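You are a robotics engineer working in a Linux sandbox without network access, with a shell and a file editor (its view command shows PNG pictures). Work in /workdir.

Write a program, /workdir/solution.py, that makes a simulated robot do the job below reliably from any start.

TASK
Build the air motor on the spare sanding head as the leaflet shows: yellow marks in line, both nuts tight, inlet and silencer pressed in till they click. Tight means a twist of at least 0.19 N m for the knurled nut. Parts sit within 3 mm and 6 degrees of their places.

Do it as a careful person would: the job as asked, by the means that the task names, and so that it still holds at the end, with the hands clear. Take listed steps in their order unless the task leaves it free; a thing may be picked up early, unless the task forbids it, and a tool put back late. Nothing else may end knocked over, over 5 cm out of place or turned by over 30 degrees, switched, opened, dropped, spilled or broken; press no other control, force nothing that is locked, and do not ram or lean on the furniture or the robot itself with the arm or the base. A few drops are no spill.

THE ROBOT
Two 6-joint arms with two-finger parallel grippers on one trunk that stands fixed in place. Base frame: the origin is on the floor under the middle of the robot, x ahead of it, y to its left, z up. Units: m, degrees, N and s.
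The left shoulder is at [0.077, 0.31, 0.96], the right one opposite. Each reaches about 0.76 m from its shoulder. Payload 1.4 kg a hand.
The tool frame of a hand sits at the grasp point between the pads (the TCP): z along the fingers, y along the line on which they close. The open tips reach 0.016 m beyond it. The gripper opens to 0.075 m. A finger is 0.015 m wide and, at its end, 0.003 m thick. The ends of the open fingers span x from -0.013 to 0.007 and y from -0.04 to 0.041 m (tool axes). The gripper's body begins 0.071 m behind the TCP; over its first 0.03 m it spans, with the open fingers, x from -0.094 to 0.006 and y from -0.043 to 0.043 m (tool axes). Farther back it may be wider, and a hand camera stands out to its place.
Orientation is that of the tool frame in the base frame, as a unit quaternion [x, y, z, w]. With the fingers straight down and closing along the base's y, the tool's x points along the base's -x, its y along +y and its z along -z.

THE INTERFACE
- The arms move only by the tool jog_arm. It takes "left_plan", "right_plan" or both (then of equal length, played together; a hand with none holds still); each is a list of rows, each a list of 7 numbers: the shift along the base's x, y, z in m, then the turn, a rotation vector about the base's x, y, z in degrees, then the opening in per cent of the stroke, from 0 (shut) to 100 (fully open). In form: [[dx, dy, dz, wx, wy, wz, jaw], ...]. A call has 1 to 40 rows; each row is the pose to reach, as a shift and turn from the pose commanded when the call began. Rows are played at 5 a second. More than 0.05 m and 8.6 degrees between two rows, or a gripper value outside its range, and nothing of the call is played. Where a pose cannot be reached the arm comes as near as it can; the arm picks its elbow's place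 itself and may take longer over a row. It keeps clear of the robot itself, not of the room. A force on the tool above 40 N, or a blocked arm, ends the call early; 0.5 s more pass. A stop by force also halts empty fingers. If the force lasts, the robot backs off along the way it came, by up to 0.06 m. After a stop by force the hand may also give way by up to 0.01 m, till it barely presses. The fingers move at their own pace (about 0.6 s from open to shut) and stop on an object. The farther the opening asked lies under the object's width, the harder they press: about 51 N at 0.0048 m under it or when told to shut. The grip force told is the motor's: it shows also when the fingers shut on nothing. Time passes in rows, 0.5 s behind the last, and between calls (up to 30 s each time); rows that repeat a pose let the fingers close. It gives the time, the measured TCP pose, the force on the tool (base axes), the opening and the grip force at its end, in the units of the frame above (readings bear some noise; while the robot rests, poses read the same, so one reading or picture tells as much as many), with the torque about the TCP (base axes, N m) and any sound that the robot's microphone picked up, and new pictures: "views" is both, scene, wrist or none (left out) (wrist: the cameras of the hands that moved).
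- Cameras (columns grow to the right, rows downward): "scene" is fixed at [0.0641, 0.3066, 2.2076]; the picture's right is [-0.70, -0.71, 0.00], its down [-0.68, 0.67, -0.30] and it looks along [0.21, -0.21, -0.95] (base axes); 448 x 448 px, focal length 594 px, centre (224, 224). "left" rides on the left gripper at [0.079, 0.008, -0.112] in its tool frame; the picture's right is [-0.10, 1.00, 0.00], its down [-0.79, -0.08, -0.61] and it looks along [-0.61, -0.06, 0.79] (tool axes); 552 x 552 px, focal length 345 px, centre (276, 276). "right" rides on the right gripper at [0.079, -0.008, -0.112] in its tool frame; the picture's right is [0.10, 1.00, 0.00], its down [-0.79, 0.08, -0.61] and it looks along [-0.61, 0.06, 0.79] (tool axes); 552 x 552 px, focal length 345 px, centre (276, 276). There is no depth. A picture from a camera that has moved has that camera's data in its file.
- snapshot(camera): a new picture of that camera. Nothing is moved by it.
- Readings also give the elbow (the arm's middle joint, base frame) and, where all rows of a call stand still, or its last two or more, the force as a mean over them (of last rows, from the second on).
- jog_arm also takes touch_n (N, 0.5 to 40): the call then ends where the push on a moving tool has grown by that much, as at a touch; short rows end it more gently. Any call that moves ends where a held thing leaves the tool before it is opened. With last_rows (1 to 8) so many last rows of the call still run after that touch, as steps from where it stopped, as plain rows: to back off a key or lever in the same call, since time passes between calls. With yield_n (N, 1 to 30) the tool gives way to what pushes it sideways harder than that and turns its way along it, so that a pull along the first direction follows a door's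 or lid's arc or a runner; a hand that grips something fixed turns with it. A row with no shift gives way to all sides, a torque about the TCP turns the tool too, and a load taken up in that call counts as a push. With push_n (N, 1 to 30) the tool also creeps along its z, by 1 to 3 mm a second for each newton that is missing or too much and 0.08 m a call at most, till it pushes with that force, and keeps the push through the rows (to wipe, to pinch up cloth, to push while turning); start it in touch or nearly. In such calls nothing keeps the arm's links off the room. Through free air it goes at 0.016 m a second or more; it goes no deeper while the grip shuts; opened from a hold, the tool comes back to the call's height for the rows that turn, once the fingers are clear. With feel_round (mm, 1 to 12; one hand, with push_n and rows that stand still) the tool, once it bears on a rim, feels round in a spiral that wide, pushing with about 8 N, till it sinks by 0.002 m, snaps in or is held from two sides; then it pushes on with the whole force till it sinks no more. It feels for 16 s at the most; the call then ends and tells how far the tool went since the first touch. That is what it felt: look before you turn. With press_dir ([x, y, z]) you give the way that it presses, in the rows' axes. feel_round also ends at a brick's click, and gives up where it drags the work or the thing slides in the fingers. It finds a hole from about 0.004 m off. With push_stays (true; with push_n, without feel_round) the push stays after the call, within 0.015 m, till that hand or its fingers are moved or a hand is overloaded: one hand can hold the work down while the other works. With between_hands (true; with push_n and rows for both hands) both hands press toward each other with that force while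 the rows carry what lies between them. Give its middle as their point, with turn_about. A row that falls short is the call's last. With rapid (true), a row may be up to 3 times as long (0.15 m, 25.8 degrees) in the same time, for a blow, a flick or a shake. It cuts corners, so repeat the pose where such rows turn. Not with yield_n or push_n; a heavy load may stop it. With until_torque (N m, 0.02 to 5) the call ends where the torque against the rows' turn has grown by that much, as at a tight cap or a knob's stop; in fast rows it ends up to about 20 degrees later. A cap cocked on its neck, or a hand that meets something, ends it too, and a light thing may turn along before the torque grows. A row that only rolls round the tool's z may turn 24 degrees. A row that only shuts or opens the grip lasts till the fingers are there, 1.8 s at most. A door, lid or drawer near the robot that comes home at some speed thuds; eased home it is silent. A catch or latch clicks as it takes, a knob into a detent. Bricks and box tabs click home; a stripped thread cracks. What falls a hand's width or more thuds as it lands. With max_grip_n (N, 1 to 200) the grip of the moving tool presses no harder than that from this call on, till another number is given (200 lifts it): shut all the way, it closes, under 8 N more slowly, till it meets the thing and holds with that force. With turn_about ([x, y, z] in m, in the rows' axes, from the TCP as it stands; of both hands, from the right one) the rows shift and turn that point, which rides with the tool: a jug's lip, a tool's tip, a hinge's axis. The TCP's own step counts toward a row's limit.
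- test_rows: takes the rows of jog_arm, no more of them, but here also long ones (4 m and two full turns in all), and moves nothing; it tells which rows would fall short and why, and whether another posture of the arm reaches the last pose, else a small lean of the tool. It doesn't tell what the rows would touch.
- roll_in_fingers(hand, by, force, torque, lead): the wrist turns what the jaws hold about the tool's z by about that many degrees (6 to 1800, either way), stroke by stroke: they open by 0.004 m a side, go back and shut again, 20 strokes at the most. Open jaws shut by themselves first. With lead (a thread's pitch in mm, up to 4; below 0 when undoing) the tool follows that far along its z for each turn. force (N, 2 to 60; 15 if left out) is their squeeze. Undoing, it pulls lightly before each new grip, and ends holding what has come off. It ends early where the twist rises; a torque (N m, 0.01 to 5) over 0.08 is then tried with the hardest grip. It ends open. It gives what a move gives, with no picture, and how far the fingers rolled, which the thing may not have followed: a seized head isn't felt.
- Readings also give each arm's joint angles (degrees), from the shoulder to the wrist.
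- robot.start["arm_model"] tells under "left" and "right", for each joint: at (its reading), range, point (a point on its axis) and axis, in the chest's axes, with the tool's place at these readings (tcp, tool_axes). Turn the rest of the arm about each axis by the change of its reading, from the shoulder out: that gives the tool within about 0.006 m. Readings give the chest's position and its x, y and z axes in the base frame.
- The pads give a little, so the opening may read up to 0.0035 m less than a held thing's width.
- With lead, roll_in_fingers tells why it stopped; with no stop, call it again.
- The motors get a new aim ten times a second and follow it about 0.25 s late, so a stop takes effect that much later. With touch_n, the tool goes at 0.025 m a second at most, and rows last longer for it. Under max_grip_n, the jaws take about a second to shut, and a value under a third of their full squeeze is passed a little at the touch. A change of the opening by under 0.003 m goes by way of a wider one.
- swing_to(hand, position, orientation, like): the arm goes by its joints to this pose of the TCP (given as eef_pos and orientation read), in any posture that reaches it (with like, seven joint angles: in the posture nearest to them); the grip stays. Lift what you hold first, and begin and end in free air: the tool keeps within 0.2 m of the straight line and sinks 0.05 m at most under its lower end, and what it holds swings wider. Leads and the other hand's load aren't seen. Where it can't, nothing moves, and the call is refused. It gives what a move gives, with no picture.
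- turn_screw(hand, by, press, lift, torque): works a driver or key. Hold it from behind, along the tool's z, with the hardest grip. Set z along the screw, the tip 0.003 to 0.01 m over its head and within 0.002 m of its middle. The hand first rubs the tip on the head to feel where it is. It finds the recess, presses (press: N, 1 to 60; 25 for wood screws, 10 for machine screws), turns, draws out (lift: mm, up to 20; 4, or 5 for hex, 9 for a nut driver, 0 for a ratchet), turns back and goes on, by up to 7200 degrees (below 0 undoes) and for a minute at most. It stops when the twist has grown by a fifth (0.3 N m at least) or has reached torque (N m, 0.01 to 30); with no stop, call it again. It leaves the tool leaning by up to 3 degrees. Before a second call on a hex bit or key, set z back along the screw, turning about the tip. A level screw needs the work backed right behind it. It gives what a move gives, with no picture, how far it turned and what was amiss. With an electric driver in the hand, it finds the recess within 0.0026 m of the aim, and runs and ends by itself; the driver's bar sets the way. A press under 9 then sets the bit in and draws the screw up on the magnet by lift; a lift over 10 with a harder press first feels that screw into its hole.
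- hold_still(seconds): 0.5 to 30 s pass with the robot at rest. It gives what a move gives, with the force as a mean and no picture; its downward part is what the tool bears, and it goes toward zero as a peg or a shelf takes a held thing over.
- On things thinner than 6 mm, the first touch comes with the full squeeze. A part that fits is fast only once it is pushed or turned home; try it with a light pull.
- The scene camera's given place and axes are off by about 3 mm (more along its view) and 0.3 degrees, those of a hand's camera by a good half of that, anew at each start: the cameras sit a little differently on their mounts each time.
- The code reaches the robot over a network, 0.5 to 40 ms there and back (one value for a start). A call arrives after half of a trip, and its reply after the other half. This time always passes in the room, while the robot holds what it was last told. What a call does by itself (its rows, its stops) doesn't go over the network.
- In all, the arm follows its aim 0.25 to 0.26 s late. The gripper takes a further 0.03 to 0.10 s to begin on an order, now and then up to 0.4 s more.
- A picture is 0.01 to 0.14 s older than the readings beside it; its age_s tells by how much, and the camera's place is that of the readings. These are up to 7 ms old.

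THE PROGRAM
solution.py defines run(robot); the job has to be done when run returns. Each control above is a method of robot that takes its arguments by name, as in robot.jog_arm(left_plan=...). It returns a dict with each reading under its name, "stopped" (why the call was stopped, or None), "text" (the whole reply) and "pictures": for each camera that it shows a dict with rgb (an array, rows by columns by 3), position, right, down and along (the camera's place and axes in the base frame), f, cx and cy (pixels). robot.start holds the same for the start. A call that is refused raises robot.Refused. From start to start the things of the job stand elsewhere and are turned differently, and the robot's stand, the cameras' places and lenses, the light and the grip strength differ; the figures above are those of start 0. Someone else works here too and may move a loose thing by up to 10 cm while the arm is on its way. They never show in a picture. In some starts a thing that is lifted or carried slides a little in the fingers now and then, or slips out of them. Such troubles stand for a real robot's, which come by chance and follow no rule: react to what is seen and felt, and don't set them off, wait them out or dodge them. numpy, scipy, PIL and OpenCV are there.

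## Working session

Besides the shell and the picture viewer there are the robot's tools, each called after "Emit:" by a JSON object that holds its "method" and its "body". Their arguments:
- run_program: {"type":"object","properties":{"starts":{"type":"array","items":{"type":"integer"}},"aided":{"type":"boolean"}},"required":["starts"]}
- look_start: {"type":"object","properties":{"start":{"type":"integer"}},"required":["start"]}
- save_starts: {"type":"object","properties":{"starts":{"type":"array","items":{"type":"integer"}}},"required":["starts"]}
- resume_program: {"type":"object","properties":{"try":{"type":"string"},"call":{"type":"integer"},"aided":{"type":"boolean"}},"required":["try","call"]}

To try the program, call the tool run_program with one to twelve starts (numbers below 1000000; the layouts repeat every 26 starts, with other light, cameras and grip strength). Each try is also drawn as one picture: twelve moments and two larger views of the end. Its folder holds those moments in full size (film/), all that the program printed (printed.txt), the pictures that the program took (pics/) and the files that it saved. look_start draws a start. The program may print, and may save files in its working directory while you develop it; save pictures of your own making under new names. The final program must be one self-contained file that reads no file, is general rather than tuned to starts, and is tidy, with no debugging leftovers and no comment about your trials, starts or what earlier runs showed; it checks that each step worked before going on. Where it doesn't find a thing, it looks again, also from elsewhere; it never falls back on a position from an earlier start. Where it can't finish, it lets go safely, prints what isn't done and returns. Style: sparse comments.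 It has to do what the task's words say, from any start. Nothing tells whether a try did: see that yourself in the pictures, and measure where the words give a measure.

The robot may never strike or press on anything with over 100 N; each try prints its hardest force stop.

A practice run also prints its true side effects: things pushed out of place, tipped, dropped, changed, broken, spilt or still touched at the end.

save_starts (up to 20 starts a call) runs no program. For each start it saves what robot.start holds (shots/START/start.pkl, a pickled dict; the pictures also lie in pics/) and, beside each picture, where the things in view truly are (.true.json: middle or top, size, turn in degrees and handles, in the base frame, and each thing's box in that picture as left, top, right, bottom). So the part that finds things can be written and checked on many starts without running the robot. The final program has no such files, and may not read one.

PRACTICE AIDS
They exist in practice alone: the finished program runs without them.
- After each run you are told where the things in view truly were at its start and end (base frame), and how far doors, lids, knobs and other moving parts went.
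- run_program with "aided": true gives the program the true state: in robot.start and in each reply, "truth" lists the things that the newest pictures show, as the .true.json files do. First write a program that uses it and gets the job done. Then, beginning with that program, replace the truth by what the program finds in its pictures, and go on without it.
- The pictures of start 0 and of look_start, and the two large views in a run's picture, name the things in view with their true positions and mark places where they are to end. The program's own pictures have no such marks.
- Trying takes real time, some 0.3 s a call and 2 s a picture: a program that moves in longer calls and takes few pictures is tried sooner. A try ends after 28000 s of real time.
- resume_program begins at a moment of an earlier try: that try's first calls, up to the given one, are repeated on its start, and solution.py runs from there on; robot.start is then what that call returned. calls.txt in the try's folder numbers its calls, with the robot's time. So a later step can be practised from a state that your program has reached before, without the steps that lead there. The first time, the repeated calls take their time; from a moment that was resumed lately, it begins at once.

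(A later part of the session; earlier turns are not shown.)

```bash
cd /workdir; cat src/e_arm.py src/c_parts.py
```

```text
# ---------------------------------------------------------------- arms

# How far a command can lead a joint before friction yields: unloaded, and more for each N m.
FRICTION = np.array([0.32, 0.28, 0.3, 0.83, 0.85, 0.95]) * DEG
LOAD_FRICTION = np.array([0.133, 0.133, 0.133, 0.25, 0.25, 0.25]) * DEG
SAG = np.array([0, 0.029, 0.025, 0.1, 0.5, 0]) * DEG
FLEX = np.array([0.02, 0.02, 0.03, 0.35, 0.5, 0.35]) * DEG
JOINT_LAG = np.array([0.17, 0.1, 0.05, 0.1, 0.15, 0.18]) * DEG
JOINT_STIFFNESS = np.array([80.0, 80.0, 80.0, 10.0, 10.0, 10.0])
# With the elbow straighter than this, the arm does not come quite to rest.
STEADY_ELBOW = 53 * DEG
HOME_LEVERS = jacobian("left", np.array([0, 0, 90, 90, 0, 0]) * DEG)[:3]

# An arm's errors: joint offsets, flex per N m, shift and tilt of its base, shift and turn of its camera.
USUAL_ERRORS = np.r_[np.array([0, 0.1, -0.3, 0.5, 0, 0, 0, 0.04, 0.12, 0.35, 1.4, 0]) * DEG,
                     0, 0, 0, 0, -0.7 * DEG, np.zeros(6)]
ERROR_SPREAD = np.r_[np.array([0.5, 0.25, 0.4, 3.5, 2, 3.5, 0, 0.01, 0.02, 0.08, 0.35, 0]) * DEG,
                     2.5 * MM, 2.5 * MM, MM, 0.35 * DEG, 0.3 * DEG, np.full(3, 1.6 * MM), np.full(3, 0.13 * DEG)]


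class Arm:
    """One arm, driven in true joint angles: its reading errors and its friction are made up for."""

    def __init__(self, robot, hand):
        self.robot, self.hand, self.other, self.heard = robot, hand, None, []
        self.set_errors(np.zeros(len(USUAL_ERRORS)))
        self.sightings, self.seen_mount = [], None
        self.way, self.trim = np.zeros(6), np.zeros(3)
        self.force, self.force_point = np.zeros(3), np.zeros(3)
        self.opening, self.held, self.in_hand, self.berth = FULL_OPENING, None, None, 0.0
        self.note(robot.start)
        self.command = self.reading.copy()

    def set_errors(self, x):
        self.errors, e = x, USUAL_ERRORS + ERROR_SPREAD * x
        self.offset, self.flex = e[:6], e[6:12]
        stand = shift(*arm_base(self.hand))
        self.base = nudged(stand, np.r_[e[12:15] - HOME_LEVERS @ self.offset, e[15:17], 0]) @ inv(stand)
        self.into_base = inv(self.base)
        self.low = np.maximum(JOINT_LOW, COMMAND_LOW + self.offset + 2 * DEG)
        self.high = np.minimum(JOINT_HIGH, COMMAND_HIGH + self.offset - 2 * DEG)
        self.mount = nudged(CAMERA_MOUNT[self.hand], e[17:])

    def forward(self, q):
        return self.base @ forward(self.hand, q)

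    def inverse(self, T):
        return inverse(self.hand, self.into_base @ T)

    def margin(self, q):
        return np.minimum(q - self.low, self.high - q).min()

    def reach(self, T):
        """Joint angles that put the fingertips where T has them; the tool leans if it has to."""
        tip = apply(T, FINGERTIP)
        across = unit(np.cross(UP, tip - arm_base(self.hand)))
        tried = []
        for lean in sorted(np.arange(-45, 30, 1.5), key=abs):
            tried.append(self.inverse(turned_about(T, tip, across * lean * DEG)))
            if self.margin(tried[-1]) > -DEG:
                break
        return np.clip(max(tried, key=self.margin), self.low - DEG, self.high + DEG)

    def call(self, control, **arguments):
        reply = control(**arguments)
        self.note(reply)
        self.other.note(reply)
        self.heard += [line for line in reply["text"].splitlines() if line.startswith("heard")]

    def note(self, reply):
        """Takes in a reply; the joint readings are sharpened with the finer position reading."""
        self.reply = reply
        side, j = SIDE[self.hand], np.array(reply[self.hand + "_joint angles"]) * DEG
        q = np.array([-side * j[0], j[1], j[3], j[4], side * (j[5] - np.pi / 2), side * j[6]])
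        J = jacobian(self.hand, q)[:3]
        miss = np.array(reply[self.hand + "_eef_pos"]) - forward(self.hand, q)[:3, 3]
        self.reading = q + J.T @ np.linalg.solve(J @ J.T + 0.015 * np.eye(3), miss)
        self.width = reply[self.hand + "_width"]

    def error(self, q):
        return self.offset + self.flex * gravity_torque(self.hand, q) - FLEX * self.effort(q)

    def effort(self, q):
        """The joint torques that exert the wanted force."""
        if not self.force.any():
            return np.zeros(6)
        return self.force @ jacobian(self.hand, q, apply(forward(self.hand, q), self.force_point))[:3]

    def bias(self, q):
        """How far the command must lie from the joints to make up for sag and to exert the wanted force."""
        return self.effort(q) / JOINT_STIFFNESS - SAG * gravity_torque(self.hand, q)

    def band(self, q):
        return FRICTION + LOAD_FRICTION * np.abs(gravity_torque(self.hand, q) - self.effort(q))

    @property
    def strain(self):
        """What the motors pull with beyond that bias, in units of their friction."""
        q = self.reading + self.offset
        return (self.command - self.bias(q) - self.reading) / self.band(q)

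    @property
    def motor(self):
        """The readings less the play by which each link trails its motor."""
        return self.reading - JOINT_LAG * np.clip(self.strain, -1, 1)

    @property
    def q(self):
        return self.motor + self.error(self.reading + self.offset)

    @property
    def tool(self):
        return self.forward(self.q)

    def swing(self, q):
        self.command = q - self.error(q)
        T = forward(self.hand, self.command)
        self.call(self.robot.swing_to, hand=self.hand, position=T[:3, 3].tolist(),
                  orientation=Rotation.from_matrix(T[:3, :3]).as_quat().tolist())

    def pin_command(self):
        """After a stop the commanded pose is not known; this sets it to where the arm is."""
        self.way[:] = 0
        try:
            self.swing(self.reading + self.error(self.reading + self.offset))
        except self.robot.Refused:
            self.command = self.reading.copy()

    def play(self, commands, openings=None, **options):
        """Plays joint commands as rows. Returns False if the robot stopped on the way."""
        openings = [self.opening] * len(commands) if openings is None else openings
        steps, last = [], self.command
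        for command, opening in zip(commands, openings):
            command = np.clip(command, COMMAND_LOW, COMMAND_HIGH)
            steps += [(step, opening) for step in self.joint_path(last, command, 0.047, 8.2 * DEG)]
            last = command
        for first in range(0, len(steps), 40):
            part, origin, rows = steps[first:first + 40], forward(self.hand, self.command), []
            for command, opening in part:
                d = gap(forward(self.hand, command), origin)
                rows.append([*d[:3].tolist(), *(d[3:] / DEG).tolist(), float(np.clip(100 * opening / FULL_OPENING, 0, 100))])
            before = self.reading  #D
            self.call(self.robot.jog_arm, **{self.hand + "_plan": rows}, **options)
            trace(self, before, part, options)  #D
            self.command, self.opening = part[-1]
            if self.reply["stopped"] or "out of reach" in self.reply["text"]:
                log('STOP', self.reply["stopped"], [l for l in self.reply["text"].split("\n") if "reach" in l], level=0)  #D
                slipped = self.held if "left the tool" in (self.reply["stopped"] or "") else None
                crowded = "meet the other arm" in self.reply["text"]
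                self.pin_command()
                self.other.pin_command()
                if slipped:
                    self.held = None
                    raise Lost(f"the {slipped.kind} slipped out of the fingers")
                if crowded:
                    self.berth = self.other.berth = min(self.berth + 0.015, 0.03)
                    raise Failure("the arms came too close to each other")
                return False
        return True

    def commands_for(self, path):
        """Commands that lead each joint by its friction, so that the arm itself runs along the path."""
        commands, last = [], self.q
        for q in path:
            self.way = np.clip(self.way + (q - last) / (0.12 * DEG), -1, 1)
            commands.append(self.resting_command(q) + self.way * (self.band(q) + JOINT_LAG))
            last = q
        return commands

    def follow(self, path, ease=False, **options):
        """Runs along the postures. With ease, the motors let off at the end and friction holds the arm."""
        begin, commands = self.q, self.commands_for(path)
        first_way = np.clip((path[0] - begin) / (0.12 * DEG), -1, 1)
        taut = self.reading + self.bias(begin) + 0.8 * first_way * self.band(begin)
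        slack = commands[-1] - self.way * (self.band(path[-1]) + JOINT_LAG) * [0.3, 1, 1, 1, 1, 1]
        return self.play([taut] + commands + commands[-1:] + [slack] * ease, **options)

    def go(self, goal, step=0.012, **options):
        return self.follow(self.line_path(self.tool, goal, step), **options)

    def land(self, goal, rise=14 * MM):
        """Comes down on the goal with every joint on the move, which leaves the least to friction.

        What it misses by is allowed for at the next landing.
        """
        aim = shift(*self.trim) @ goal
        tip, q = apply(aim, FINGERTIP), self.reach(aim)
        out = unit((tip - arm_base(self.hand)) * [1, 1, 0])
        twists = [DEG * (2 * (out - UP) + lean * np.cross(UP, out)) for lean in (0, -1.5, 1.5, -3, 3)]
        high = max((shift(z=14 * MM) @ turned_about(aim, tip, twist) for twist in twists),
                   key=lambda T: min(np.abs(self.reach(T) - q)[1:4].min(), 1.5 * DEG))
        stops = [self.tool] + [shift(z=rise - 14 * MM) @ high] * int(rise > 18 * MM) + [high]
        path = [step for a, b in zip(stops, stops[1:]) for step in self.line_path(a, b, 0.012)]
        self.follow(path + self.line_path(high, aim, 4.9 * MM), ease=True)
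        miss = apply(goal, FINGERTIP) - apply(self.tool, FINGERTIP)
        self.trim = np.clip(self.trim + 0.65 * np.clip(miss, -4 * MM, 4 * MM), -6 * MM, 6 * MM)
        log('   land', ((self.q - q) / DEG).round(2), (-miss / MM).round(1), 'q3', round(self.q[2] / DEG), level=2)  #D

    def grip(self, opening, squeeze=200):
        self.play([self.command] * 2, [opening] * 2, max_grip_n=squeeze)

    def shake(self):
        """Rocks the joints just beyond their friction, so that a part that binds can find its way."""
        centre = self.command - self.way * (self.band(self.q) + JOINT_LAG) * [1, 0, 1, 1, 1, 1]
        reach = self.band(self.q) * [1.2, 0, 0.9, 1.5, 1.5, 1.5]
        self.play([centre + reach * np.cos(k * np.pi / 3 + np.array([0, 0, 1.6, 1.6, 0, 3])) for k in range(12)] + [centre])
        self.way *= [0, 1, 0, 0, 0, 0]

    def rub(self, goal, radius, push, way=1):
        """Comes down on the goal and circles round it under a light push, so that a part finds its hole."""
        commands, weight = self.commands_for(self.line_path(self.tool, goal, 2 * MM)), self.force
        self.force = weight - push * UP
        radii = radius * np.interp(np.arange(32), (0, 20, 28, 31), (0.3, 1, 0.6, 0))
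        spiral = radii * np.exp(0.9j * way * np.arange(32) + 1j * radius / MM)
        commands += self.commands_for([self.reach(shift(p.real, p.imag) @ goal) for p in spiral])
        self.way[:] = 0
        self.play(commands[:1] + commands + [self.resting_command(self.reach(goal))])
        self.force = weight

    def resting_command(self, q):
        return q - self.error(q) + self.bias(q)

    def relax(self):
        self.way[:] = 0
        self.play([self.reading + self.bias(self.q)])

    def joint_path(self, start, goal, step=0.04, turn_step=7.5 * DEG):
        count = 1
        while True:
            path = [start + (goal - start) * i / count for i in range(count + 1)]
            poses = [forward(self.hand, q) for q in path]
            gaps = np.array([gap(a, b) for a, b in zip(poses[1:], poses)])
            excess = max(norm(gaps[:, :3]).max() / step, norm(gaps[:, 3:]).max() / turn_step)
            if excess <= 1:
                return path[1:]
            count = max(count + 1, int(count * excess))

    def line_path(self, start, goal, step):
        d = gap(goal, start)
        count = 1 + int(max(norm(d[:3]) / step, norm(d[3:]) / (6 * DEG)))
        return [self.reach(nudged(start, d * (i + 1) / count)) for i in range(count)]

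    def view(self):
        view = View(self.robot.snapshot(camera=self.hand)["pictures"][self.hand], self.tool @ self.mount, self.mount, self.width)
        view.arm, view.motor, view.opening = self, self.motor, self.width
        return view

    def camera_at(self, motor):
        return self.forward(motor + self.error(motor + self.offset)) @ self.mount

    def find_fingers(self, views):
        """Places the camera on the hand by the outline of the open fingers, dark in all the views."""
        view = views[0]
        picture = dict(rgb=np.max([v.rgb for v in views], axis=0), f=view.focal, cx=view.centre[0] + 0.5, cy=view.centre[1] + 0.5)
        view = View(picture, self.mount, self.mount, FULL_OPENING)
        view.hand = None
        start = search([view], FINGER_OUTLINE, np.eye(4), 4 * MM, 0.4 * MM)[0]
        fit = Fit([view], FINGER_OUTLINE, np.eye(4), spread(2, 2, 0, 0), start=start)
        if fit.support > 0.8:
            self.seen_mount = inv(fit.pose) @ self.mount

    def calibrate(self, head, head_spread):
        """Fits the arm's errors to its sightings of the head. Returns the head's pose."""
        weights = []
        for motor, _, covariance in self.sightings:
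            J = jacobian(self.hand, motor, head[:3, 3])
            weights.append(np.linalg.cholesky(np.linalg.inv(2 * covariance + (0.06 * DEG) ** 2 * J @ J.T)).T)

        def misses(x):
            self.set_errors(x[6:])
            place = nudged(head, head_spread @ x[:6])
            rows = [w @ gap(self.camera_at(motor) @ seen, place) for w, (motor, seen, _) in zip(weights, self.sightings)]
            if self.seen_mount is not None:
                rows.append(np.r_[(self.mount @ inv(self.seen_mount))[:3, 3] / (0.15 * MM), 0, 0, 0])
            return np.array(rows)

        x = np.r_[np.zeros(6), self.errors]
        for tolerance in (100, 20, 6, 6):
            r = misses(x)
            trust = 1 / np.sqrt(1 + (norm(r)[:, None] / tolerance) ** 2)
            J = np.array([((misses(x + 1e-4 * e) - r) * trust).ravel() / 1e-4 for e in np.eye(len(x))])
            x = x - np.linalg.solve(J @ J.T + np.eye(len(x)), J @ (r * trust).ravel() + x)
        self.misfit = np.median(norm(misses(x)))
        return nudged(head, head_spread @ x[:6])

    def twist(self, point):
        """The torque on the tool about the upright line through the point."""
        force, torque = (np.array(self.reply[self.hand + name]) for name in ("_force", "_ft_torque"))
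        return (torque + np.cross(self.tool[:3, 3] - point, force))[2]
# ---------------------------------------------------------------- the things on the table

SEAT, STUD_TOP, STUD_Y = 70, 151, 36
SCREWS = np.array([[86 * x, 86 * y, 16.3] for x, y in ((1, 1), (1, -1), (-1, -1), (-1, 1))]
                  + [[84 * np.cos(a * DEG), 84 * np.sin(a * DEG), 40.3] for a in (0, 120, 240)]) * MM
BROWN = np.array([1.0, -1.4, 0.4], np.float32)


def slab(height, hole=4.7):
    holes = [ring(hole, z, 0, y, face) for y in (STUD_Y, -STUD_Y) for z, face in ((height, "t"), (0, "b"))]
    return [Prism(28.8, 46.8, 14.3, 0.1, height - 0.1)] + holes


def rotor_slots(z, normal):
    lines = []
    for k in range(5):
        a, b, c, d = apply(rot_z(72 * k * DEG), [[19.5, 1.9, z], [8.8, 1.9, z], [8.8, -1.9, z], [19.5, -1.9, z]])
        lines += [(a, b, normal), (b, c, normal), (c, d, normal)]
    return lines


STUDS = Shape([p for y in (STUD_Y, -STUD_Y) for p in (disc(3.95, SEAT, STUD_TOP - 2, 0, y, "s"), ring(2.6, STUD_TOP, 0, y))])
HEAD = Shape(
    [Prism(99.7, 99.7, 14, 0, 9.9, edges="t"), disc(74, 10, 36, edges=""), disc(64, 36, 48, edges=""),
     disc(50, 48, 58.5, edges="t"), Prism(28.8, 46.8, 14.3, 58.5, SEAT, edges="t"),
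     Prism(30, 13, 1, 38, 66, 59, -49, -40, edges=""), ring(13.3, SEAT)]
    + [Prism(13, 8, 0.1, 10, 35, 81 * np.cos(a * DEG), 81 * np.sin(a * DEG), a, edges="") for a in (0, 120, 240)]
    + STUDS.prisms, 4)

SHAPES = {
    "bearing": Shape([disc(12.85, 0.2, 7.8)] + [ring(r, z, face=face) for r in (10.85, 7.4) for z, face in ((7.8, "t"), (0.2, "b"))]),
    "shaft": Shape([disc(4.8, 2, 68, edges="s"), disc(3.7, 0, 70, edges="tb")]),
    "plate": Shape(slab(10) + [ring(5.8, 10), ring(5.8, 0, face="b")], 3),
    "rotor": Shape([disc(19.85, 0, 29.8), ring(5.5, 29.8), ring(5.5, 0, face="b")], 2, rotor_slots(29.8, UP) + rotor_slots(0, -UP)),
    "cylinder": Shape(slab(30, 4.5) + [ring(22.95, 30, 2.1), ring(22.95, 0, 2.1, face="b")], 3),
    "vane": Shape([Prism(5.3, 1.45, 0.3, 0, 29.8)], 1.2, tint=BROWN),
    "cover": Shape(slab(16, 4.9) + [disc(8.2, 16, 26.5, 16), disc(8.2, 16, 26.5, -16),
                                    ring(4.3, 26.6, 16), ring(4.3, 26.6, -16)], 3),
    "washer": Shape([disc(8.5, 0, 1.8, edges="t"), ring(4.5, 1.8), ring(4.5, 0, face="b")], 1.5),
    "nut": Shape([disc(12.1, 5, 18), disc(8, 0, 5, edges="b"), ring(4.2, 18)]),
    "inlet": Shape([disc(3.9, 0, 12, edges="s"), disc(7.5, 12, 26, edges="bs"), disc(5.5, 26, 40, edges="s"),
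                    disc(4.2, 40, 44, edges="t"), ring(2.7, 44)], 1.5),
    "silencer": Shape([disc(3.9, 0, 12, edges="s"), disc(8.2, 12, 16, edges="b"), disc(7.9, 16, 47.5)], 1.5),
    "block": Shape([Prism(85, 27.5, 0.1, 0, 18, 0, 22.5), Prism(85, 22.5, 0.1, 0, 28, 0, -27.5)], 5),
    "board": Shape([Prism(62.5, 45, 0.1, 0, 8, -37.5), Prism(37.5, 45, 0.1, 0, 21, 62.5)]
                   + [p for y in (22, -22) for p in (Prism(22, 4, 0.1, 8, 16, -68, y, edges="t"), ring(5, 21, 62, y))], 5),
    "leaflet": Shape([Prism(151, 210, 0.1, -1, 0, 151, edges="t")], 10),
}
LEAFLET_LEAN = shift(-0.073, 0, 0.003) @ rot_y(-61 * DEG)
ROUND = ("bearing", "shaft", "washer", "nut", "inlet", "silencer")
FITTINGS = ("inlet", "silencer")
TIPPY = ("shaft", "vane") + FITTINGS
ROTOR_TOP = Shape([ring(19.85, 29.8), ring(5.5, 29.8)], 1.2, rotor_slots(29.8, UP))


# ---------------------------------------------------------------- the hand

FULL_OPENING = 0.075
FINGERTIP = np.array([0, 0, 16 * MM])
# Sections of a finger: z, front x, back x, thickness at the front and at the back.
FINGER = [(15.5, 6, -6.8, 2.7, 2.7), (-12, 6, -28, 7.7, 5), (-52, 6, -75, 22.5, 10)]
FINGER_OUTLINE = Shape([], 1.0, [(np.multiply(a, [1, side, 1]), np.multiply(b, [1, side, 1]), (1, 0, 0)) for side in (1, -1) for a, b in (
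    ((5.5, 44.34, -9.1), (5.5, 40.33, 13.4)), ((5.5, 37.5, 14.9), (5.5, 39.5, 14.9)),
    ((1.5, 37.5, 14.9), (-6.5, 37.5, 14.9)), ((-9.95, 37.5, 10.9), (-28.7, 37.5, -15.1)))])


def box(xs, ys, zs):
    return np.array(list(itertools.product(xs, ys, zs))) * MM


@functools.lru_cache(None)
def hand_at(half_millimetres):
    half, pieces = half_millimetres / 4, []
    for side, sections in itertools.product((1, -1), zip(FINGER, FINGER[1:])):
        pieces.append(MM * np.array([[x, side * (half + y), z] for z, front, back, thick, thin in sections
                                     for x, y in ((front, 0), (front, thick), (back, 0), (back, thin))]))
    flanges = [box((-94, 6), (side * half, side * (half + 24)), (-52, -71)) for side in (1, -1)]
    return Hulls(pieces + flanges + [box((-94, 6), (-43, 43), (-71, -101))])


def hand_shape(opening):
    return hand_at(round(2 * opening / MM))
```

```bash
cd /workdir; cat src/gg_find.py src/i_locate.py
```

```text
# ---------------------------------------------------------------- finding the things on the table

TABLE_CHROMA, CELL = -0.2 - 0.13j, 2.5 * MM
# Hue (degrees), saturation and lightness over the table's: the range of each.
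MATERIALS = {
    "green": ((-175, -120), (0.16, 0.4), (-1, 0.4)), "wood": ((-68, -45), (0.25, 0.7), (-0.8, 1)),
    "gold": ((-97, -69), (0.25, 9), (-1, 1)), "blue": ((85, 150), (0.15, 9), (-9, 1)),
    "red": ((-28, 20), (0.15, 9), (-9, 1)), "brown": ((-60, -20), (0.3, 9), (-9, -0.45)),
    "black": ((-999, 999), (-1, 0.18), (-9, -0.35)), "white": ((-999, 999), (-1, 0.16), (-0.1, 1)),
    "metal": ((-999, 999), (-1, 0.16), (-0.9, 1)), "dim": ((-999, 999), (-1, 0.33), (-1, -0.14)),
}
# How many there are of each, its material, the height (mm) at which it is looked for, and how telling its colour is.
STOCK = {
    "leaflet": (1, "metal", 0, 0.6), "block": (1, "wood", 17, 0.4), "board": (1, "wood", 7, 0.4),
    "plate": (2, "gold", 9, 0.4), "cover": (1, "blue", 15, 0.4), "cylinder": (1, "metal", 29, 0.3),
    "rotor": (1, "black", 28, 0.3), "bearing": (2, "red", 7, 2), "nut": (2, "black", 16, 0.35),
    "silencer": (1, "white", 45, 0.35), "shaft": (1, "metal", 66, 0.2), "vane": (5, "brown", 27, 0.5),
    "inlet": (1, "metal", 39, 0.3), "washer": (2, "metal", 1, 0.2),
}
SLOTS = {
    ("block", "vane"): [shift(x * MM, 22 * MM, 6 * MM) @ rot_z(90 * DEG) for x in range(-64, 65, 32)],
    ("block", "shaft"): [shift(40 * MM, -27.5 * MM, 6 * MM)],
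    ("board", "washer"): [shift(-68 * MM, y * MM, 16 * MM) for y in (22, -22)],
}
# Where a part bears its yellow mark or its lettering.
MARKS = {"cylinder": box((-26.5, -24), (-4, 0, 4), (30,)), "cover": box((-18, -15, 15, 18), (16, 19, 22), (16,))}
GUESSES = {"rotor": (0, 18, 36, 54), **dict.fromkeys(("block", "board", "cylinder"), (0, 180))}
TOPPLES, REVERSIBLE = TIPPY + ("rotor", "nut"), ("shaft", "vane", "rotor")


def chroma(logs):
    return logs[..., 0] - logs[..., 1] + 1j * (logs[..., 2] - logs[..., 1])


def likeness(logs, material):
    colour, result = chroma(logs), 1.0
    for value, (low, high), soft in zip((np.angle(colour) / DEG, np.abs(colour), logs[..., 1]), MATERIALS[material], (8, 0.08, 0.3)):
        result = result * np.clip(np.minimum(value - low, high - value) / soft + 0.5, 0, 1)
    return result


def balanced(views):
    """Those of one camera's views that show the green table top, which serves as their white balance."""
    samples = [2 * np.log(view.tones[view.clear][::7]) for view in views]
    colours = chroma(np.vstack(samples))
    greenest = colours[np.argsort((colours / TABLE_CHROMA).real)[-len(colours) // 3:]]
    for view, logs in zip(views, samples):
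        green = np.abs(chroma(logs) - np.median(greenest.real) - 1j * np.median(greenest.imag)) < 0.09
        if green.mean() > 0.05:
            view.balance = np.median(logs[green], axis=0) - [TABLE_CHROMA.real, 0, TABLE_CHROMA.imag]
            view.open = view.clear.copy()
            yield view


def lying(shape):
    T = rot_x(90 * DEG) @ shift(z=-shape.height / 2)
    return shift(z=-apply(T, shape.cloud)[:, 2].min()) @ T


class Chart:
    """The table from above, put together from many views."""

    def __init__(self, views):
        self.views, self.things = [], []
        self.grid = np.stack(np.meshgrid(np.arange(0.1, 0.95, CELL), np.arange(-0.75, 0.75, CELL), TABLE_Z, indexing="ij"), -1)[:, :, 0]
        for _, group in itertools.groupby(views, lambda view: view.arm):
            self.views += balanced(list(group))
        green = cv2.morphologyEx(np.uint8(self.layer("green", 0)[0] > 0.5), cv2.MORPH_OPEN, np.ones((7, 7)))
        if not green.any():
            raise Failure("the table was not found")
        self.table = cv2.fillConvexPoly(0 * green, cv2.convexHull(cv2.findNonZero(green)), 1) > 0

    def average(self, points, measure):
        """A measure of the colour at the points, near views counting more, and how well each point is seen."""
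        total, weights = np.zeros(len(points)), np.full(len(points), 0.1)
        for view in self.views:
            columns, rows = np.clip(view.project(points) + 0.5, 0, 2 * view.centre).astype(int).T
            seen = view.open[rows, columns]
            weight = (0.4 / norm(points[seen] - view.camera[:3, 3])) ** 3
            total[seen] += weight * measure(2 * np.log(view.tones[rows[seen], columns[seen]]) - view.balance)
            weights[seen] += weight
        return total / weights, 1 - 0.1 / weights

    def layer(self, material, height):
        """How much each cell looks like the material and how much unlike it, at a height over what stands there."""
        like, seen = self.average(self.grid.reshape(-1, 3) + height * UP, lambda logs: likeness(logs, material))
        return np.float32([like, seen - like]).reshape(2, *self.grid.shape[:2])

    def add(self, thing):
        self.things.append(thing)
        for prism in thing.shape.solids:
            corners = apply(thing.pose, np.vstack([prism.outline(8 * MM)[0] + z * UP for z in (prism.z0, prism.z1)]))
            top = corners[:, 2].max()
            if top > TABLE_Z + 0.033 and thing.kind not in TIPPY:
                for view in self.views:
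                    view.open &= ~view.covered([corners], 4)
            elif tilt_of(thing.pose) < 0.1 and thing.kind not in TIPPY + ("washer",):
                over = prism.flat_gap(apply(prism.into @ inv(thing.pose), self.grid)) < 0
                self.grid[over, 2] = np.maximum(self.grid[over, 2], top)

    def candidates(self, points, material, height):
        """Level poses at which a patch of the material has the outline of the points above that height."""
        def footprint(yaw, depth):
            chosen = apply(rot_z(yaw), points[points[:, 2] < height + depth])
            hull = cv2.convexHull(np.round(16 * (chosen[:, 1::-1] / CELL + half)).astype(np.int32))
            return cv2.fillConvexPoly(np.zeros((2 * half + 1,) * 2, np.uint8), hull, 1, shift=4)

        (like, unlike), points = self.layer(material, height), points[points[:, 2] >= height]
        reach = norm(points[:, :2]).max()
        half = int(reach / CELL) + 6
        best, best_yaw = np.zeros_like(like), np.zeros_like(like)
        for yaw in np.arange(-90, 90, 400 / half) * DEG if reach > 0.55 * np.ptp(points[:, :2], axis=0).min() else [0.0]:
            inside = footprint(yaw, 0.1)
            around = (np.abs(cv2.distanceTransform(1 - inside, cv2.DIST_L2, 3) - 3) < 1.6) & (footprint(yaw, 1) == 0)
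            stray, clean = (cv2.filter2D(layer, -1, around / around.sum()) for layer in (like, unlike))
            response = cv2.filter2D(like * self.table, -1, inside / inside.sum()) * (1.1 * clean / (stray + clean + 0.15)) ** 2
            best_yaw[response > best], best = yaw, np.maximum(best, response)
        peaks = np.argwhere((best == cv2.dilate(best, np.ones((half, half)))) & (best > 0.05))
        peaks = sorted(map(tuple, peaks), key=lambda cell: -best[cell])
        return [(best[cell], shift(*self.grid[cell]) @ rot_z(best_yaw[cell])) for cell in peaks]

    def witnesses(self, thing, count=5):
        """The views that show a thing best, each knowing what may hide it."""
        def merit(view):
            columns, rows = np.clip(view.project(thing.cloud[::5]), 0, 2 * view.centre).astype(int).T
            return view.open[rows, columns].mean() / norm(thing.middle - view.camera[:3, 3]) ** 2

        views = sorted((view for view in self.views if merit(view) > 0), key=merit)[-count:]
        for view in views:
            view.screens = screens(view, thing, self.things)
        return views

    def examine(self, thing, reach):
        """Fits a thing within reach of its pose. Returns how well the pictures bear it out."""
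        T, shape = thing.pose, thing.shape
        views, angular = self.witnesses(thing), thing.kind not in ROUND or toppled(T)
        ticks = np.linspace(-reach, reach, 11)
        moves = np.array(list(itertools.product(ticks, ticks, [0], ticks[1::2] / max(shape.reach, 0.025) if angular else [0])))
        scores = edge_scores(views, shape, T, moves)
        x, y, _, yaw = moves[scores.argmax()]
        thing.pose = Fit(views, shape, T, spread(reach / MM, 0, 0, 8 * angular), (3, 2), nudged(T, np.array([x, y, 0, 0, 0, yaw]))).pose
        fits = [Fit([view], shape, thing.pose, spread(2, 1, 0, 0), (2, 1.5), search([view], shape, thing.pose, 3.1 * MM, MM)[0])
                for view in views]
        thing.why = scores.max(), sum(fit.support * fit.count for fit in fits) / (15 + sum(fit.count for fit in fits)), sum(fit.count for fit in fits)  #D
        return sum(fit.support * fit.count for fit in fits) / (15 + sum(fit.count for fit in fits))

    def orient(self, thing):
        warmth = [self.average(apply(thing.pose @ rot_z(a), MARKS[thing.kind]), lambda logs: logs[:, 0] - logs[:, 2])[0].mean() for a in (0, np.pi)]
        thing.mark = abs(warmth[0] - warmth[1])  #D
        thing.pose = thing.pose @ rot_z(np.pi * np.argmax(warmth))

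    def find(self, kind, count):
        """Adds the likeliest things of a kind. Returns whether there are so many."""
        self.all = []  #D
        for merit, thing in sorted(self.possible(kind, count), key=lambda find: -find[0]) if count else ():
            self.all.append((merit, thing)); thing.merit = merit  #D
            if merit > 0.66 and count and not self.taken(thing):
                if kind in MARKS:
                    self.orient(thing)
                if kind in REVERSIBLE and thing.pose[:2, 2] @ (thing.pose[:2, 3] - [0, np.copysign(0.2, thing.pose[1, 3])]) < -MM:
                    thing.pose = thing.pose @ shift(z=thing.shape.height) @ rot_y(np.pi)
                self.add(thing)
                count -= 1
        return not count

    def taken(self, thing):
        return any(overlap(thing, other) for other in self.things if norm(thing.middle - other.middle) < other.shape.reach + 0.1)

    def possible(self, kind, count):
        """Things of a kind that may be there, each with its merit."""
        shape, (_, material, height, weight) = SHAPES[kind], STOCK[kind]
        for holder in self.things:
            for slot in SLOTS.get((holder.kind, kind), ()):
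                thing = Thing(kind, holder.pose @ slot)
                merit = self.examine(thing, 1.5 * MM)
                thing.why += (-1,)  #D
                count -= int(merit > 0.45)
                yield merit + 0.25, thing
        stances = [(LEAFLET_LEAN if kind == "leaflet" else np.eye(4), height * MM, GUESSES.get(kind, (0,)))]
        materials = [material] + ["dim"] * (kind in ("inlet", "shaft"))
        if kind in TOPPLES:
            stances.append((lying(shape), 0.8 * lying(shape)[2, 3], (0, 180)))
        for (stance, level, yaws), material in itertools.product(stances * (count > 0), materials):
            found = self.candidates(apply(stance, shape.cloud), material, level)
            free = ((response, place) for response, place in found if not self.taken(Thing(kind, place @ stance)))
            for (response, place), yaw in itertools.product(itertools.islice(free, count + (3 if shape.reach > 0.01 else 6)), yaws):
                thing = Thing(kind, place @ rot_z(yaw * DEG) @ stance)
                merit = self.examine(thing, 6 * MM + 0.05 * shape.reach + 0.1 * shape.height * toppled(stance))
                thing.why += (response,)  #D
                yield merit + min(weight * response, 0.35), thing


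def overlap(a, b):
    """Whether one of two things lies for a good part inside the other, which is no holder of it."""
    shares = [(u.shape.distance(apply(inv(u.pose), v.cloud[::3])) < 0.5 * MM).mean() for u, v in ((a, b), (b, a))]
    return max(shares) > 0.3 and (b.kind, a.kind) not in SLOTS
# ---------------------------------------------------------------- placing known things in pictures

def best_fit(fits):
    return max(fits, key=lambda fit: (fit.support - 0.4) * fit.count - 0.3 * fit.surprise ** 2)


def fit_resting(views, part, radius, in_holder=False):
    """A part that rests near its last known pose, on the table or in a holder whose pose is known."""
    wide, angular = radius > 8 * MM, part.kind not in ROUND or toppled(part.pose)
    if in_holder:
        start = search(views, part.shape, part.pose, 4 * MM, 0.4 * MM)[0]
        return best_fit(Fit(views, part.shape, part.pose, spread(1.5, 0.2, 2, 4 * angular), start=T) for T in (start, part.pose))
    found = [search(views, part.shape, nudged(part.pose, [0, 0, z * MM, 0, 0, a * DEG]), radius, max(0.5 * MM, radius / 16))
             for z in ((-4, 0, 4) if wide else (0,)) for a in ((-4, 0, 4) if wide and angular else (0,))]
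    starts = [T for T, _ in sorted(found, key=lambda f: -f[1])[:3]] + [part.pose]
    freedom = spread(radius / MM / 2, 2.5 if wide else 1.5, 0.5, 4 * angular)
    return best_fit(Fit(views, part.shape, part.pose, freedom, (4, 3, 2, 1.5), start) for start in starts)


def fit_held(views, shape, own, in_hand, loose):
    """A part between the fingers of the hand that took the own view; if loose, it may have slid and swung in them."""
    guess = own.tool @ in_hand
    scale = np.array([3, 0.8, 3, 1.5, 4, 1.5] if loose else [0.8, 0.5, 0.8, 1, 2, 1]) * np.repeat([MM, DEG], 3)
    R, lever = own.tool[:3, :3], guess[:3, 3] - apply(own.tool, FINGERTIP * 0.8)
    freedom = np.block([[R, np.cross(R.T, lever).T], [np.zeros((3, 3)), R]]) * scale
    fit = Fit(views, shape, guess, freedom, (5, 4, 3, 2, 1.5) if loose else (3, 2, 1.5))
    if loose:
        sight = unit(fit.pose[:3, 3] - own.camera[:3, 3])
        fit = best_fit([fit] + [Fit(views, shape, guess, freedom, start=shift(*(d * MM * sight)) @ fit.pose) for d in (-8, -4, 4, 8)])
    if loose and fit.support < 0.65:
        moves = [np.array([x, 0, z, 0, a, 0]) for x, z, a in itertools.product((-1.3, 0, 1.3), repeat=3)]
        freedom = freedom * [1, 1, 1, 1, 2.5, 1]
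        fit = best_fit([fit] + [Fit(views, shape, guess, freedom, (5, 3, 2, 1.5), nudged(guess, freedom @ m)) for m in moves])
    return fit


def fit_seated(views, part, seat, highest):
    """A part somewhere on the upright line over its seat."""
    if not GRIPS[part.kind].symmetry:
        seat = seat @ rot_z(yaw_of(inv(seat) @ part.pose))
    heights = np.arange(0, highest + 2 * MM, 1.5 * MM)
    scores = [edge_scores(views, part.shape, shift(z=z) @ seat, np.zeros((1, 4)))[0] for z in heights]
    heights = {0.0, *heights[np.argsort(scores)[-3:]]}
    fit = best_fit(Fit(views, part.shape, shift(z=z) @ seat, spread(0.7, 1.5, 1.5, 3)) for z in heights)
    if part.kind == "bearing" and fit.support < 0.75:
        cocked = [shift(z=z * MM) @ seat @ rot_z(a * DEG) @ rot_x(14 * DEG) for z in (3, 6, 9) for a in range(0, 360, 60)]
        fit = best_fit([fit] + [Fit(views, part.shape, T, spread(1.5, 2, 6, 0)) for T in cocked])
    return fit


def place_camera(view, head, built):
    """Corrects a view's camera by the head in it."""
    arm = view.arm
    J = jacobian(arm.hand, arm.q, apply(arm.into_base, head[:3, 3]))
    freedom = np.hstack([J * 0.12 * DEG, spread(0.8, 0.8, 0.05, 0.05)])
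    marks = screw_marks(view, head, 4)
    start = search([view], HEAD, head, 4 * MM, 0.5 * MM)[0] if len(marks) < 2 else head
    fit = Fit([view], HEAD, head, freedom, (5, 3, 2, 1.5), start, marks)
    log('   camera', arm.hand[0], (gap(fit.pose @ shift(z=.12), head @ shift(z=.12)) / U).round(1), round(fit.support, 2), fit.count, len(marks), level=2)  #D
    if fit.support > 0.4:
        view.camera = head @ inv(fit.pose) @ view.camera


def refit_mate(views, mate):
    """Corrects the pose of a part on the motor that has some play."""
    rotor = mate.kind == "rotor"
    freedom = spread(0.5, 0.3, 2 if mate.kind == "shaft" else 0.3, 15 if rotor else 1)
    fit = best_fit(Fit(views, ROTOR_TOP if rotor else mate.shape, mate.pose, freedom, (3, 2, 1.5), mate.pose @ rot_z(a * DEG))
                   for a in (range(-32, 33, 8) if rotor else (0,)))
    log('  mate', (gap(fit.pose, mate.pose) / U).round(1), round(fit.support, 2), fit.count, level=2)  #D
    if fit.support > 0.45 and fit.count > 20:
        mate.pose = fit.pose


def slots_of(rotor):
    return [upright(rotor.pose) @ rot_z(72 * k * DEG) for k in range(5)]


def brown_shares(views, rotor, expected):
    """How brown (0 to 1) the rotor's top is along each slot and between the slots; where it is hardly seen, as expected."""
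    turns = [slot @ rot_z(a * DEG) for slot in slots_of(rotor) for a in (-4, 0, 4, 26, 36, 46)]
    points = np.array([apply(T, box(np.arange(12.5, 19), (0,), (29.8,))) for T in turns])
    total, weights = 0.1 * np.column_stack([expected, np.zeros(5)]), 0.1
    for view in views:
        seen = view.shows(points.reshape(-1, 3)).reshape(points.shape[:2])
        tones = sample(view.tones, view.project(points))
        warmth = (2 * np.log(tones[..., 0] / tones[..., 2]) * seen).sum(1) / np.maximum(seen.sum(1), 1)
        if seen.mean() > 0.3:
            brown = np.clip((warmth - np.percentile(warmth[seen.any(1)], 30)) / 0.5, 0, 1) * seen.any(1)
            sight = view.camera[:3, 3] - points.mean((0, 1))
            weight = (0.2 * sight[2] / norm(sight) ** 2) ** 2 * seen.reshape(5, 2, -1).mean(2) ** 2
            total, weights = total + weight * brown.reshape(5, 2, 3).max(2), weights + weight
    return (total / weights).T
```

```bash
cd /workdir; cat src/j_grasps.py src/h_survey.py; sed -n 1,30p src/a_geometry.py
```

```text
# ---------------------------------------------------------------- choosing grasps

# width and height of the fingertips (mm), squeeze (N), weight (N), angle after which the part looks the same (degrees)
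Grip = collections.namedtuple("Grip", "width height squeeze weight symmetry")
GRIPS = {
    "bearing": Grip(26, 3.5, 45, 0.3, 0), "shaft": Grip(10, 44, 25, 0.4, 0), "plate": Grip(58, 2.5, 45, 3.9, 180),
    "rotor": Grip(40, 10, 30, 2.2, 0), "cylinder": Grip(58, 10, 45, 2.8, 360), "vane": Grip(10.8, 22, 30, 0, 180),
    "cover": Grip(58, 4, 45, 2.1, 360), "washer": Grip(17, -2.5, 10, 0, 0), "nut": Grip(24.5, 7, 20, 0.2, 0),
    "inlet": Grip(15, 15, 40, 0.2, 0), "silencer": Grip(16, 18, 40, 0.1, 0),
}
PRESS_RADII = {"bearing": 9.5, "plate": 20, "rotor": 14, "cylinder": 26.5, "cover": 21, "washer": 6.5, "nut": 8}
Grasp = collections.namedtuple("Grasp", "score arm tool opening")
WORKABLE, GOOD = 0.3, 0.9


def heading(arm, point):
    return np.arctan2(*(point - arm_base(arm.hand))[1::-1])


def spins(kind, T, arm, step=15):
    """The turns about a part's axis that leave it as it is; for a round part they set out from the arm's heading."""
    if toppled(T):
        return [np.eye(4)]
    first = 0 if GRIPS[kind].symmetry else heading(arm, T[:3, 3]) - yaw_of(T)
    return [rot_z(first + a * DEG) for a in range(0, 360, GRIPS[kind].symmetry or step)]


def pinch(height, pitch, offset=0.0, azimuth=np.pi / 2, deep=False):
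    """The tool's pose, in a part's frame, with the lowest corner of the fingertips at that height."""
    along = (-1.5 if deep else 3.5) * MM * np.clip(pitch / (25 * DEG), -1, 1)
    lift = 6 * MM * np.sin(abs(pitch)) - along * np.sin(pitch)
    return shift(0, offset, height + lift) @ tool_turn(azimuth, pitch) @ shift(-along, 0, -FINGERTIP[2])


def holds(kind, lies=False):
    """Ways to hold a part that stands or lies, each with a factor that tells how well it is liked."""
    grip = GRIPS[kind]
    if lies:
        stance = lying(SHAPES[kind])
        _, y, z = apply(stance, (grip.height + 3) * MM * UP)
        return [(inv(stance) @ pinch(max(z - 6 * MM, 0.2 * MM), pitch * DEG, y, azimuth * DEG), 1 - abs(pitch) / 300)
                for pitch in range(-35, 46, 5) for azimuth in (90, -90)]
    offsets = (0, -10, 10, -20, 20) if grip.width > 50 else (0,)
    azimuths = (90, -90) if grip.symmetry == 360 else (90,)
    lifts = (0, 6) if kind in FITTINGS + ("rotor", "cylinder") else (0,)
    deep = SHAPES[kind].height > (grip.height + 15) * MM
    return [(pinch((grip.height + lift) * MM, pitch * DEG, offset * MM, azimuth * DEG, deep),
             (1 - (offset / 32) ** 2 - abs(pitch) / 300) * (1 - lift / 24))
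            for pitch, offset, azimuth, lift in itertools.product(range(-40, 61, 5), offsets, azimuths, lifts)]


def best_pick(space, kind, T, hold):
    """The best way to take a part at T with the given hold."""
    best, width = Grasp(0.0, space.arm, None, 0), GRIPS[kind].width * MM
    for spin in spins(kind, T, space.arm):
        tool = T @ spin @ hold
        for play, liking in ((18 * MM, 1.0), (9 * MM, 0.6)):
            opening = min(width + play, FULL_OPENING)
            score = liking * space.comfort(tool, opening)
            for rise in (0.015, 0.035):
                if score > best.score:
                    q = space.arm.reach(shift(z=rise) @ tool)
                    score = min(score, liking * space.clearance(q, opening, footing=True))
            if score > best.score:
                best = Grasp(score, space.arm, tool, opening)
            if score > 1.2 or score <= -1:
                break
    return best


class Place:
    """Where a part is to go: its pose there, how far above that it first meets something, and how far it may slide alone.

    onward lists moves that the hand must be able to make with the part before it lets go.
    """

    def __init__(self, kind, T, entry=0.0, drops=(0,), mate=None, onward=()):
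        self.kind, self.pose, self.entry, self.drops = kind, T, entry * MM, np.array(drops) * MM
        self.mate, self.onward = mate, onward

    def best(self, space, hold, step=15):
        """The score, the part's pose and the drop of the best way to bring it here with the given hold."""
        best = 0.0, None, 0.0
        opening = GRIPS[self.kind].width * MM
        for spin in spins(self.kind, self.pose, space.arm, step):
            tool = self.pose @ spin @ hold
            above = space.comfort(shift(z=self.entry + 10 * MM) @ tool, opening)
            for drop in self.drops:
                liking = 1 - (drop - self.drops[0]) / 0.07
                score = liking * above
                for move in (np.eye(4), *self.onward):
                    if score > best[0]:
                        score = min(score, liking * space.comfort(shift(z=drop) @ move @ tool, opening))
                if score > best[0]:
                    best = score, self.pose @ spin, drop
        return best


RELEASE = 3.2 * MM


def place_scores(spaces, place, lies=False):
    """The holds that can bring a part to the place, the best first: (score, space, hold)."""
    scored = [(liking * place.best(space, hold)[0], space, hold) for space in spaces for hold, liking in holds(place.kind, lies)]
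    return sorted((s for s in scored if s[0] > WORKABLE), key=lambda s: -s[0])


def both(a, b):
    return 0.0 if min(a, b) <= 0 else (2 / (a ** -3 + b ** -3)) ** (1 / 3)


def direct_grasp(kind, T, scored, floor=0.0):
    """The best grasp of a part at T among the scored holds."""
    best = Grasp(floor, None, None, 0)
    for score, space, hold in scored:
        if both(score, 2) <= best.score:
            break
        grasp = best_pick(space, kind, T, hold)
        if both(score, grasp.score) > best.score:
            best = grasp._replace(score=both(score, grasp.score))
    return best


def best_touch(spaces, points):
    """How shut fingers best bear on all the points from above; the tool's pose is given for a point at the origin."""
    best = Grasp(0.0, None, None, 0)
    for space, yaw, pitch in itertools.product(spaces, range(-60, 61, 15), range(-20, 61, 10)):
        hold = pinch(0, pitch * DEG, 0, yaw * DEG + heading(space.arm, points[0]))
        score = liking = 1.6 * (1 - abs(pitch) / 200 - abs(yaw) / 600)
        for point in points:
            if score > best.score:
                score = min(score, liking / 1.6 * space.comfort(shift(*point) @ hold, 0))
        if score > best.score:
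            best = Grasp(score, space.arm, hold, 0)
    return best


def best_sweep(spaces, seat, opening):
    """The arm, the hold and the two ends of the widest arc through which a nut over the seat can be turned."""
    sweeps = []
    for space, pitch in itertools.product(spaces, range(0, 51, 5)):
        hold = pinch(GRIPS["nut"].height * MM, pitch * DEG, 0, heading(space.arm, seat))

        def free(angle):
            tools = [shift(*(seat + z * UP)) @ rot_z(angle) @ hold for z in (0, 8 * MM)]
            return all(space.arm.inverse(T)[2] > 46 * DEG and space.comfort(T, opening) > 0.5 for T in tools)

        ends = [max(itertools.takewhile(free, way * np.arange(0, 81, 5) * DEG), key=abs, default=0.0) for way in (-1, 1)]
        sweeps.append((ends[1] - ends[0] - pitch ** 2 / 50 * DEG, space.arm, hold, *ends))
    return max(sweeps, key=lambda sweep: sweep[0])[1:]
# ---------------------------------------------------------------- looking round

# Tool poses of the left hand high over the table: x, y, z, yaw and pitch. The right hand mirrors them.
LOOKOUTS = [(0.25, 0.33, 0.97, 0, -8), (0.34, 0.33, 1.0, 0, 8), (0.44, 0.33, 1.01, 0, 20), (0.56, 0.34, 1.0, 0, 35),
            (0.50, 0.12, 1.03, -20, 33), (0.42, 0.11, 1.02, -20, 14), (0.34, 0.10, 1.0, -15, 5), (0.25, 0.09, 0.97, -10, -6)]
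LOOKOUT_CHANGES = [(0, 0, 0, 0, 0), (0.02, 0.09, 0, 22, 3), (0.04, -0.03, 0, -22, 4)]
REST = (0.29, 0.31, 1.0, 0, 10)


def tool_turn(yaw, pitch):
    return rot_z(yaw) @ rot_y(-pitch) @ DOWN


def posture(arm, x, y, z, yaw, pitch):
    """The joint angles for such a pose, drawn back as far as keeps the elbow bent."""
    side = SIDE[arm.hand]
    postures = (arm.inverse(shift(x - back, y * side, z) @ tool_turn(yaw * side * DEG, pitch * DEG)) for back in np.arange(0, 0.3, 5 * MM))
    return np.clip(next(q for q in postures if q[2] > STEADY_ELBOW), arm.low - DEG, arm.high + DEG)


def head_lookouts(arm, head, count):
    """Postures, as unlike as possible, from which the camera sees the whole head from a safe height."""
    found = []
    for yaw, pitch, roll, distance in itertools.product(range(-120, 121, 20), range(-20, 61, 10), (-15, 0, 15), (0.25, 0.33)):
        R = tool_turn(yaw * DEG, pitch * DEG) @ rot_x(roll * DEG)
        T = shift(*(head[:3, 3] + 0.04 * UP - apply(R, arm.mount[:3, 3] + distance * np.array([-0.3, 0, 0.95])))) @ R
        q, body = arm.inverse(T), apply(T, [[0, 0, 0], [0.11, 0, -0.12], [-0.09, 0, -0.1]]) - head[:3, 3]
        if (arm.margin(q) > 2 * DEG and q[2] > STEADY_ELBOW and body[:, 2].min() > 0.19 and body[:, 0].max() < 0.1
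                and (SIDE[arm.hand] * (body[:, 1] + head[1, 3])).min() > -0.12):
            found.append(q)
    chosen = [arm.q]
    while found and len(chosen) <= count:
        chosen.append(max(found, key=lambda q: min(norm((q - c) * [3, 2, 2, 1.5, 1.5, 0.7]) for c in chosen)))
    return sorted(chosen[1:], key=lambda q: q[5])


def glide(arm, q, floor=0.93):
    """Goes to a posture through the free air above everything on the table."""
    path = arm.joint_path(arm.q, q)
    for step in path[:-1]:
        step[1] -= max(floor - arm.forward(step)[2, 3], 0) / 0.3
    arm.follow(path)


def sight_head(arm, view, head):
    view.camera, view.mount = arm.camera_at(view.motor), arm.mount
    fit = (follow_head(view, head) if arm.sightings else None) or recognise_head(view, head)
    if fit:
        arm.sightings.append((view.motor, inv(view.camera) @ fit.pose, fit.covariance))
    return fit


def look_round(arm, variant=0):
    """Pictures one half of the table; each variant does so from other places."""
    views, arm.opening = [], 2 * MM
    for lookout in LOOKOUTS:
        glide(arm, posture(arm, *np.add(lookout, LOOKOUT_CHANGES[variant % len(LOOKOUT_CHANGES)])))
        views.append(arm.view())
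    return views


def rough_head(arm):
    """Looks round till the head's dark body is seen. Returns the views and about where it stands."""
    views = []
    for variant in range(len(LOOKOUT_CHANGES)):
        views += look_round(arm, variant)
        chart = Chart(views)
        dark = cv2.GaussianBlur(chart.layer("black", 0.04)[0] * chart.table, (0, 0), 0.04 / CELL)
        if dark.max() > 0.6:
            return views, shift(*chart.grid[dark == dark.max()][0])
    raise Failure("the sanding head was not found")


def calibrate_on_head(arm, views, head, freedom):
    """Calibrates the arm on the head, in these views and in close ones. Returns all views and the head's pose."""
    for view in views:
        sight_head(arm, view, head)
    arm.opening, close_views = FULL_OPENING, []
    for q in head_lookouts(arm, head, 8):
        if arm.sightings:
            head = arm.calibrate(head, freedom)
        glide(arm, np.clip(q, arm.low, arm.high))
        close_views.append(arm.view())
        sight_head(arm, close_views[-1], head)
    glide(arm, posture(arm, *REST))
    if len(arm.sightings) < 3:
        raise Failure(f"the {arm.hand} camera did not make out the head")
    head = arm.calibrate(head, freedom)
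    arm.find_fingers(close_views)
    head = arm.calibrate(head, freedom)
    for view in views + close_views:
        view.camera, view.mount = arm.camera_at(view.motor), arm.mount
    return views + close_views, head
"""Builds the air motor on the sanding head, step by step as the leaflet shows."""
import collections
import functools
import itertools

import cv2
import numpy as np
from scipy.spatial import ConvexHull, cKDTree
from scipy.spatial.transform import Rotation

cv2.setNumThreads(1)

MM = 1e-3
DEG = np.pi / 180
TABLE_Z = 0.74
SIDE = {"left": 1, "right": -1}
UP = np.array([0.0, 0.0, 1.0])


class Failure(Exception):
    """A step did not work out."""


class Lost(Failure):
    """A part is not where it should be."""


# ---------------------------------------------------------------- geometry

def norm(v):
```

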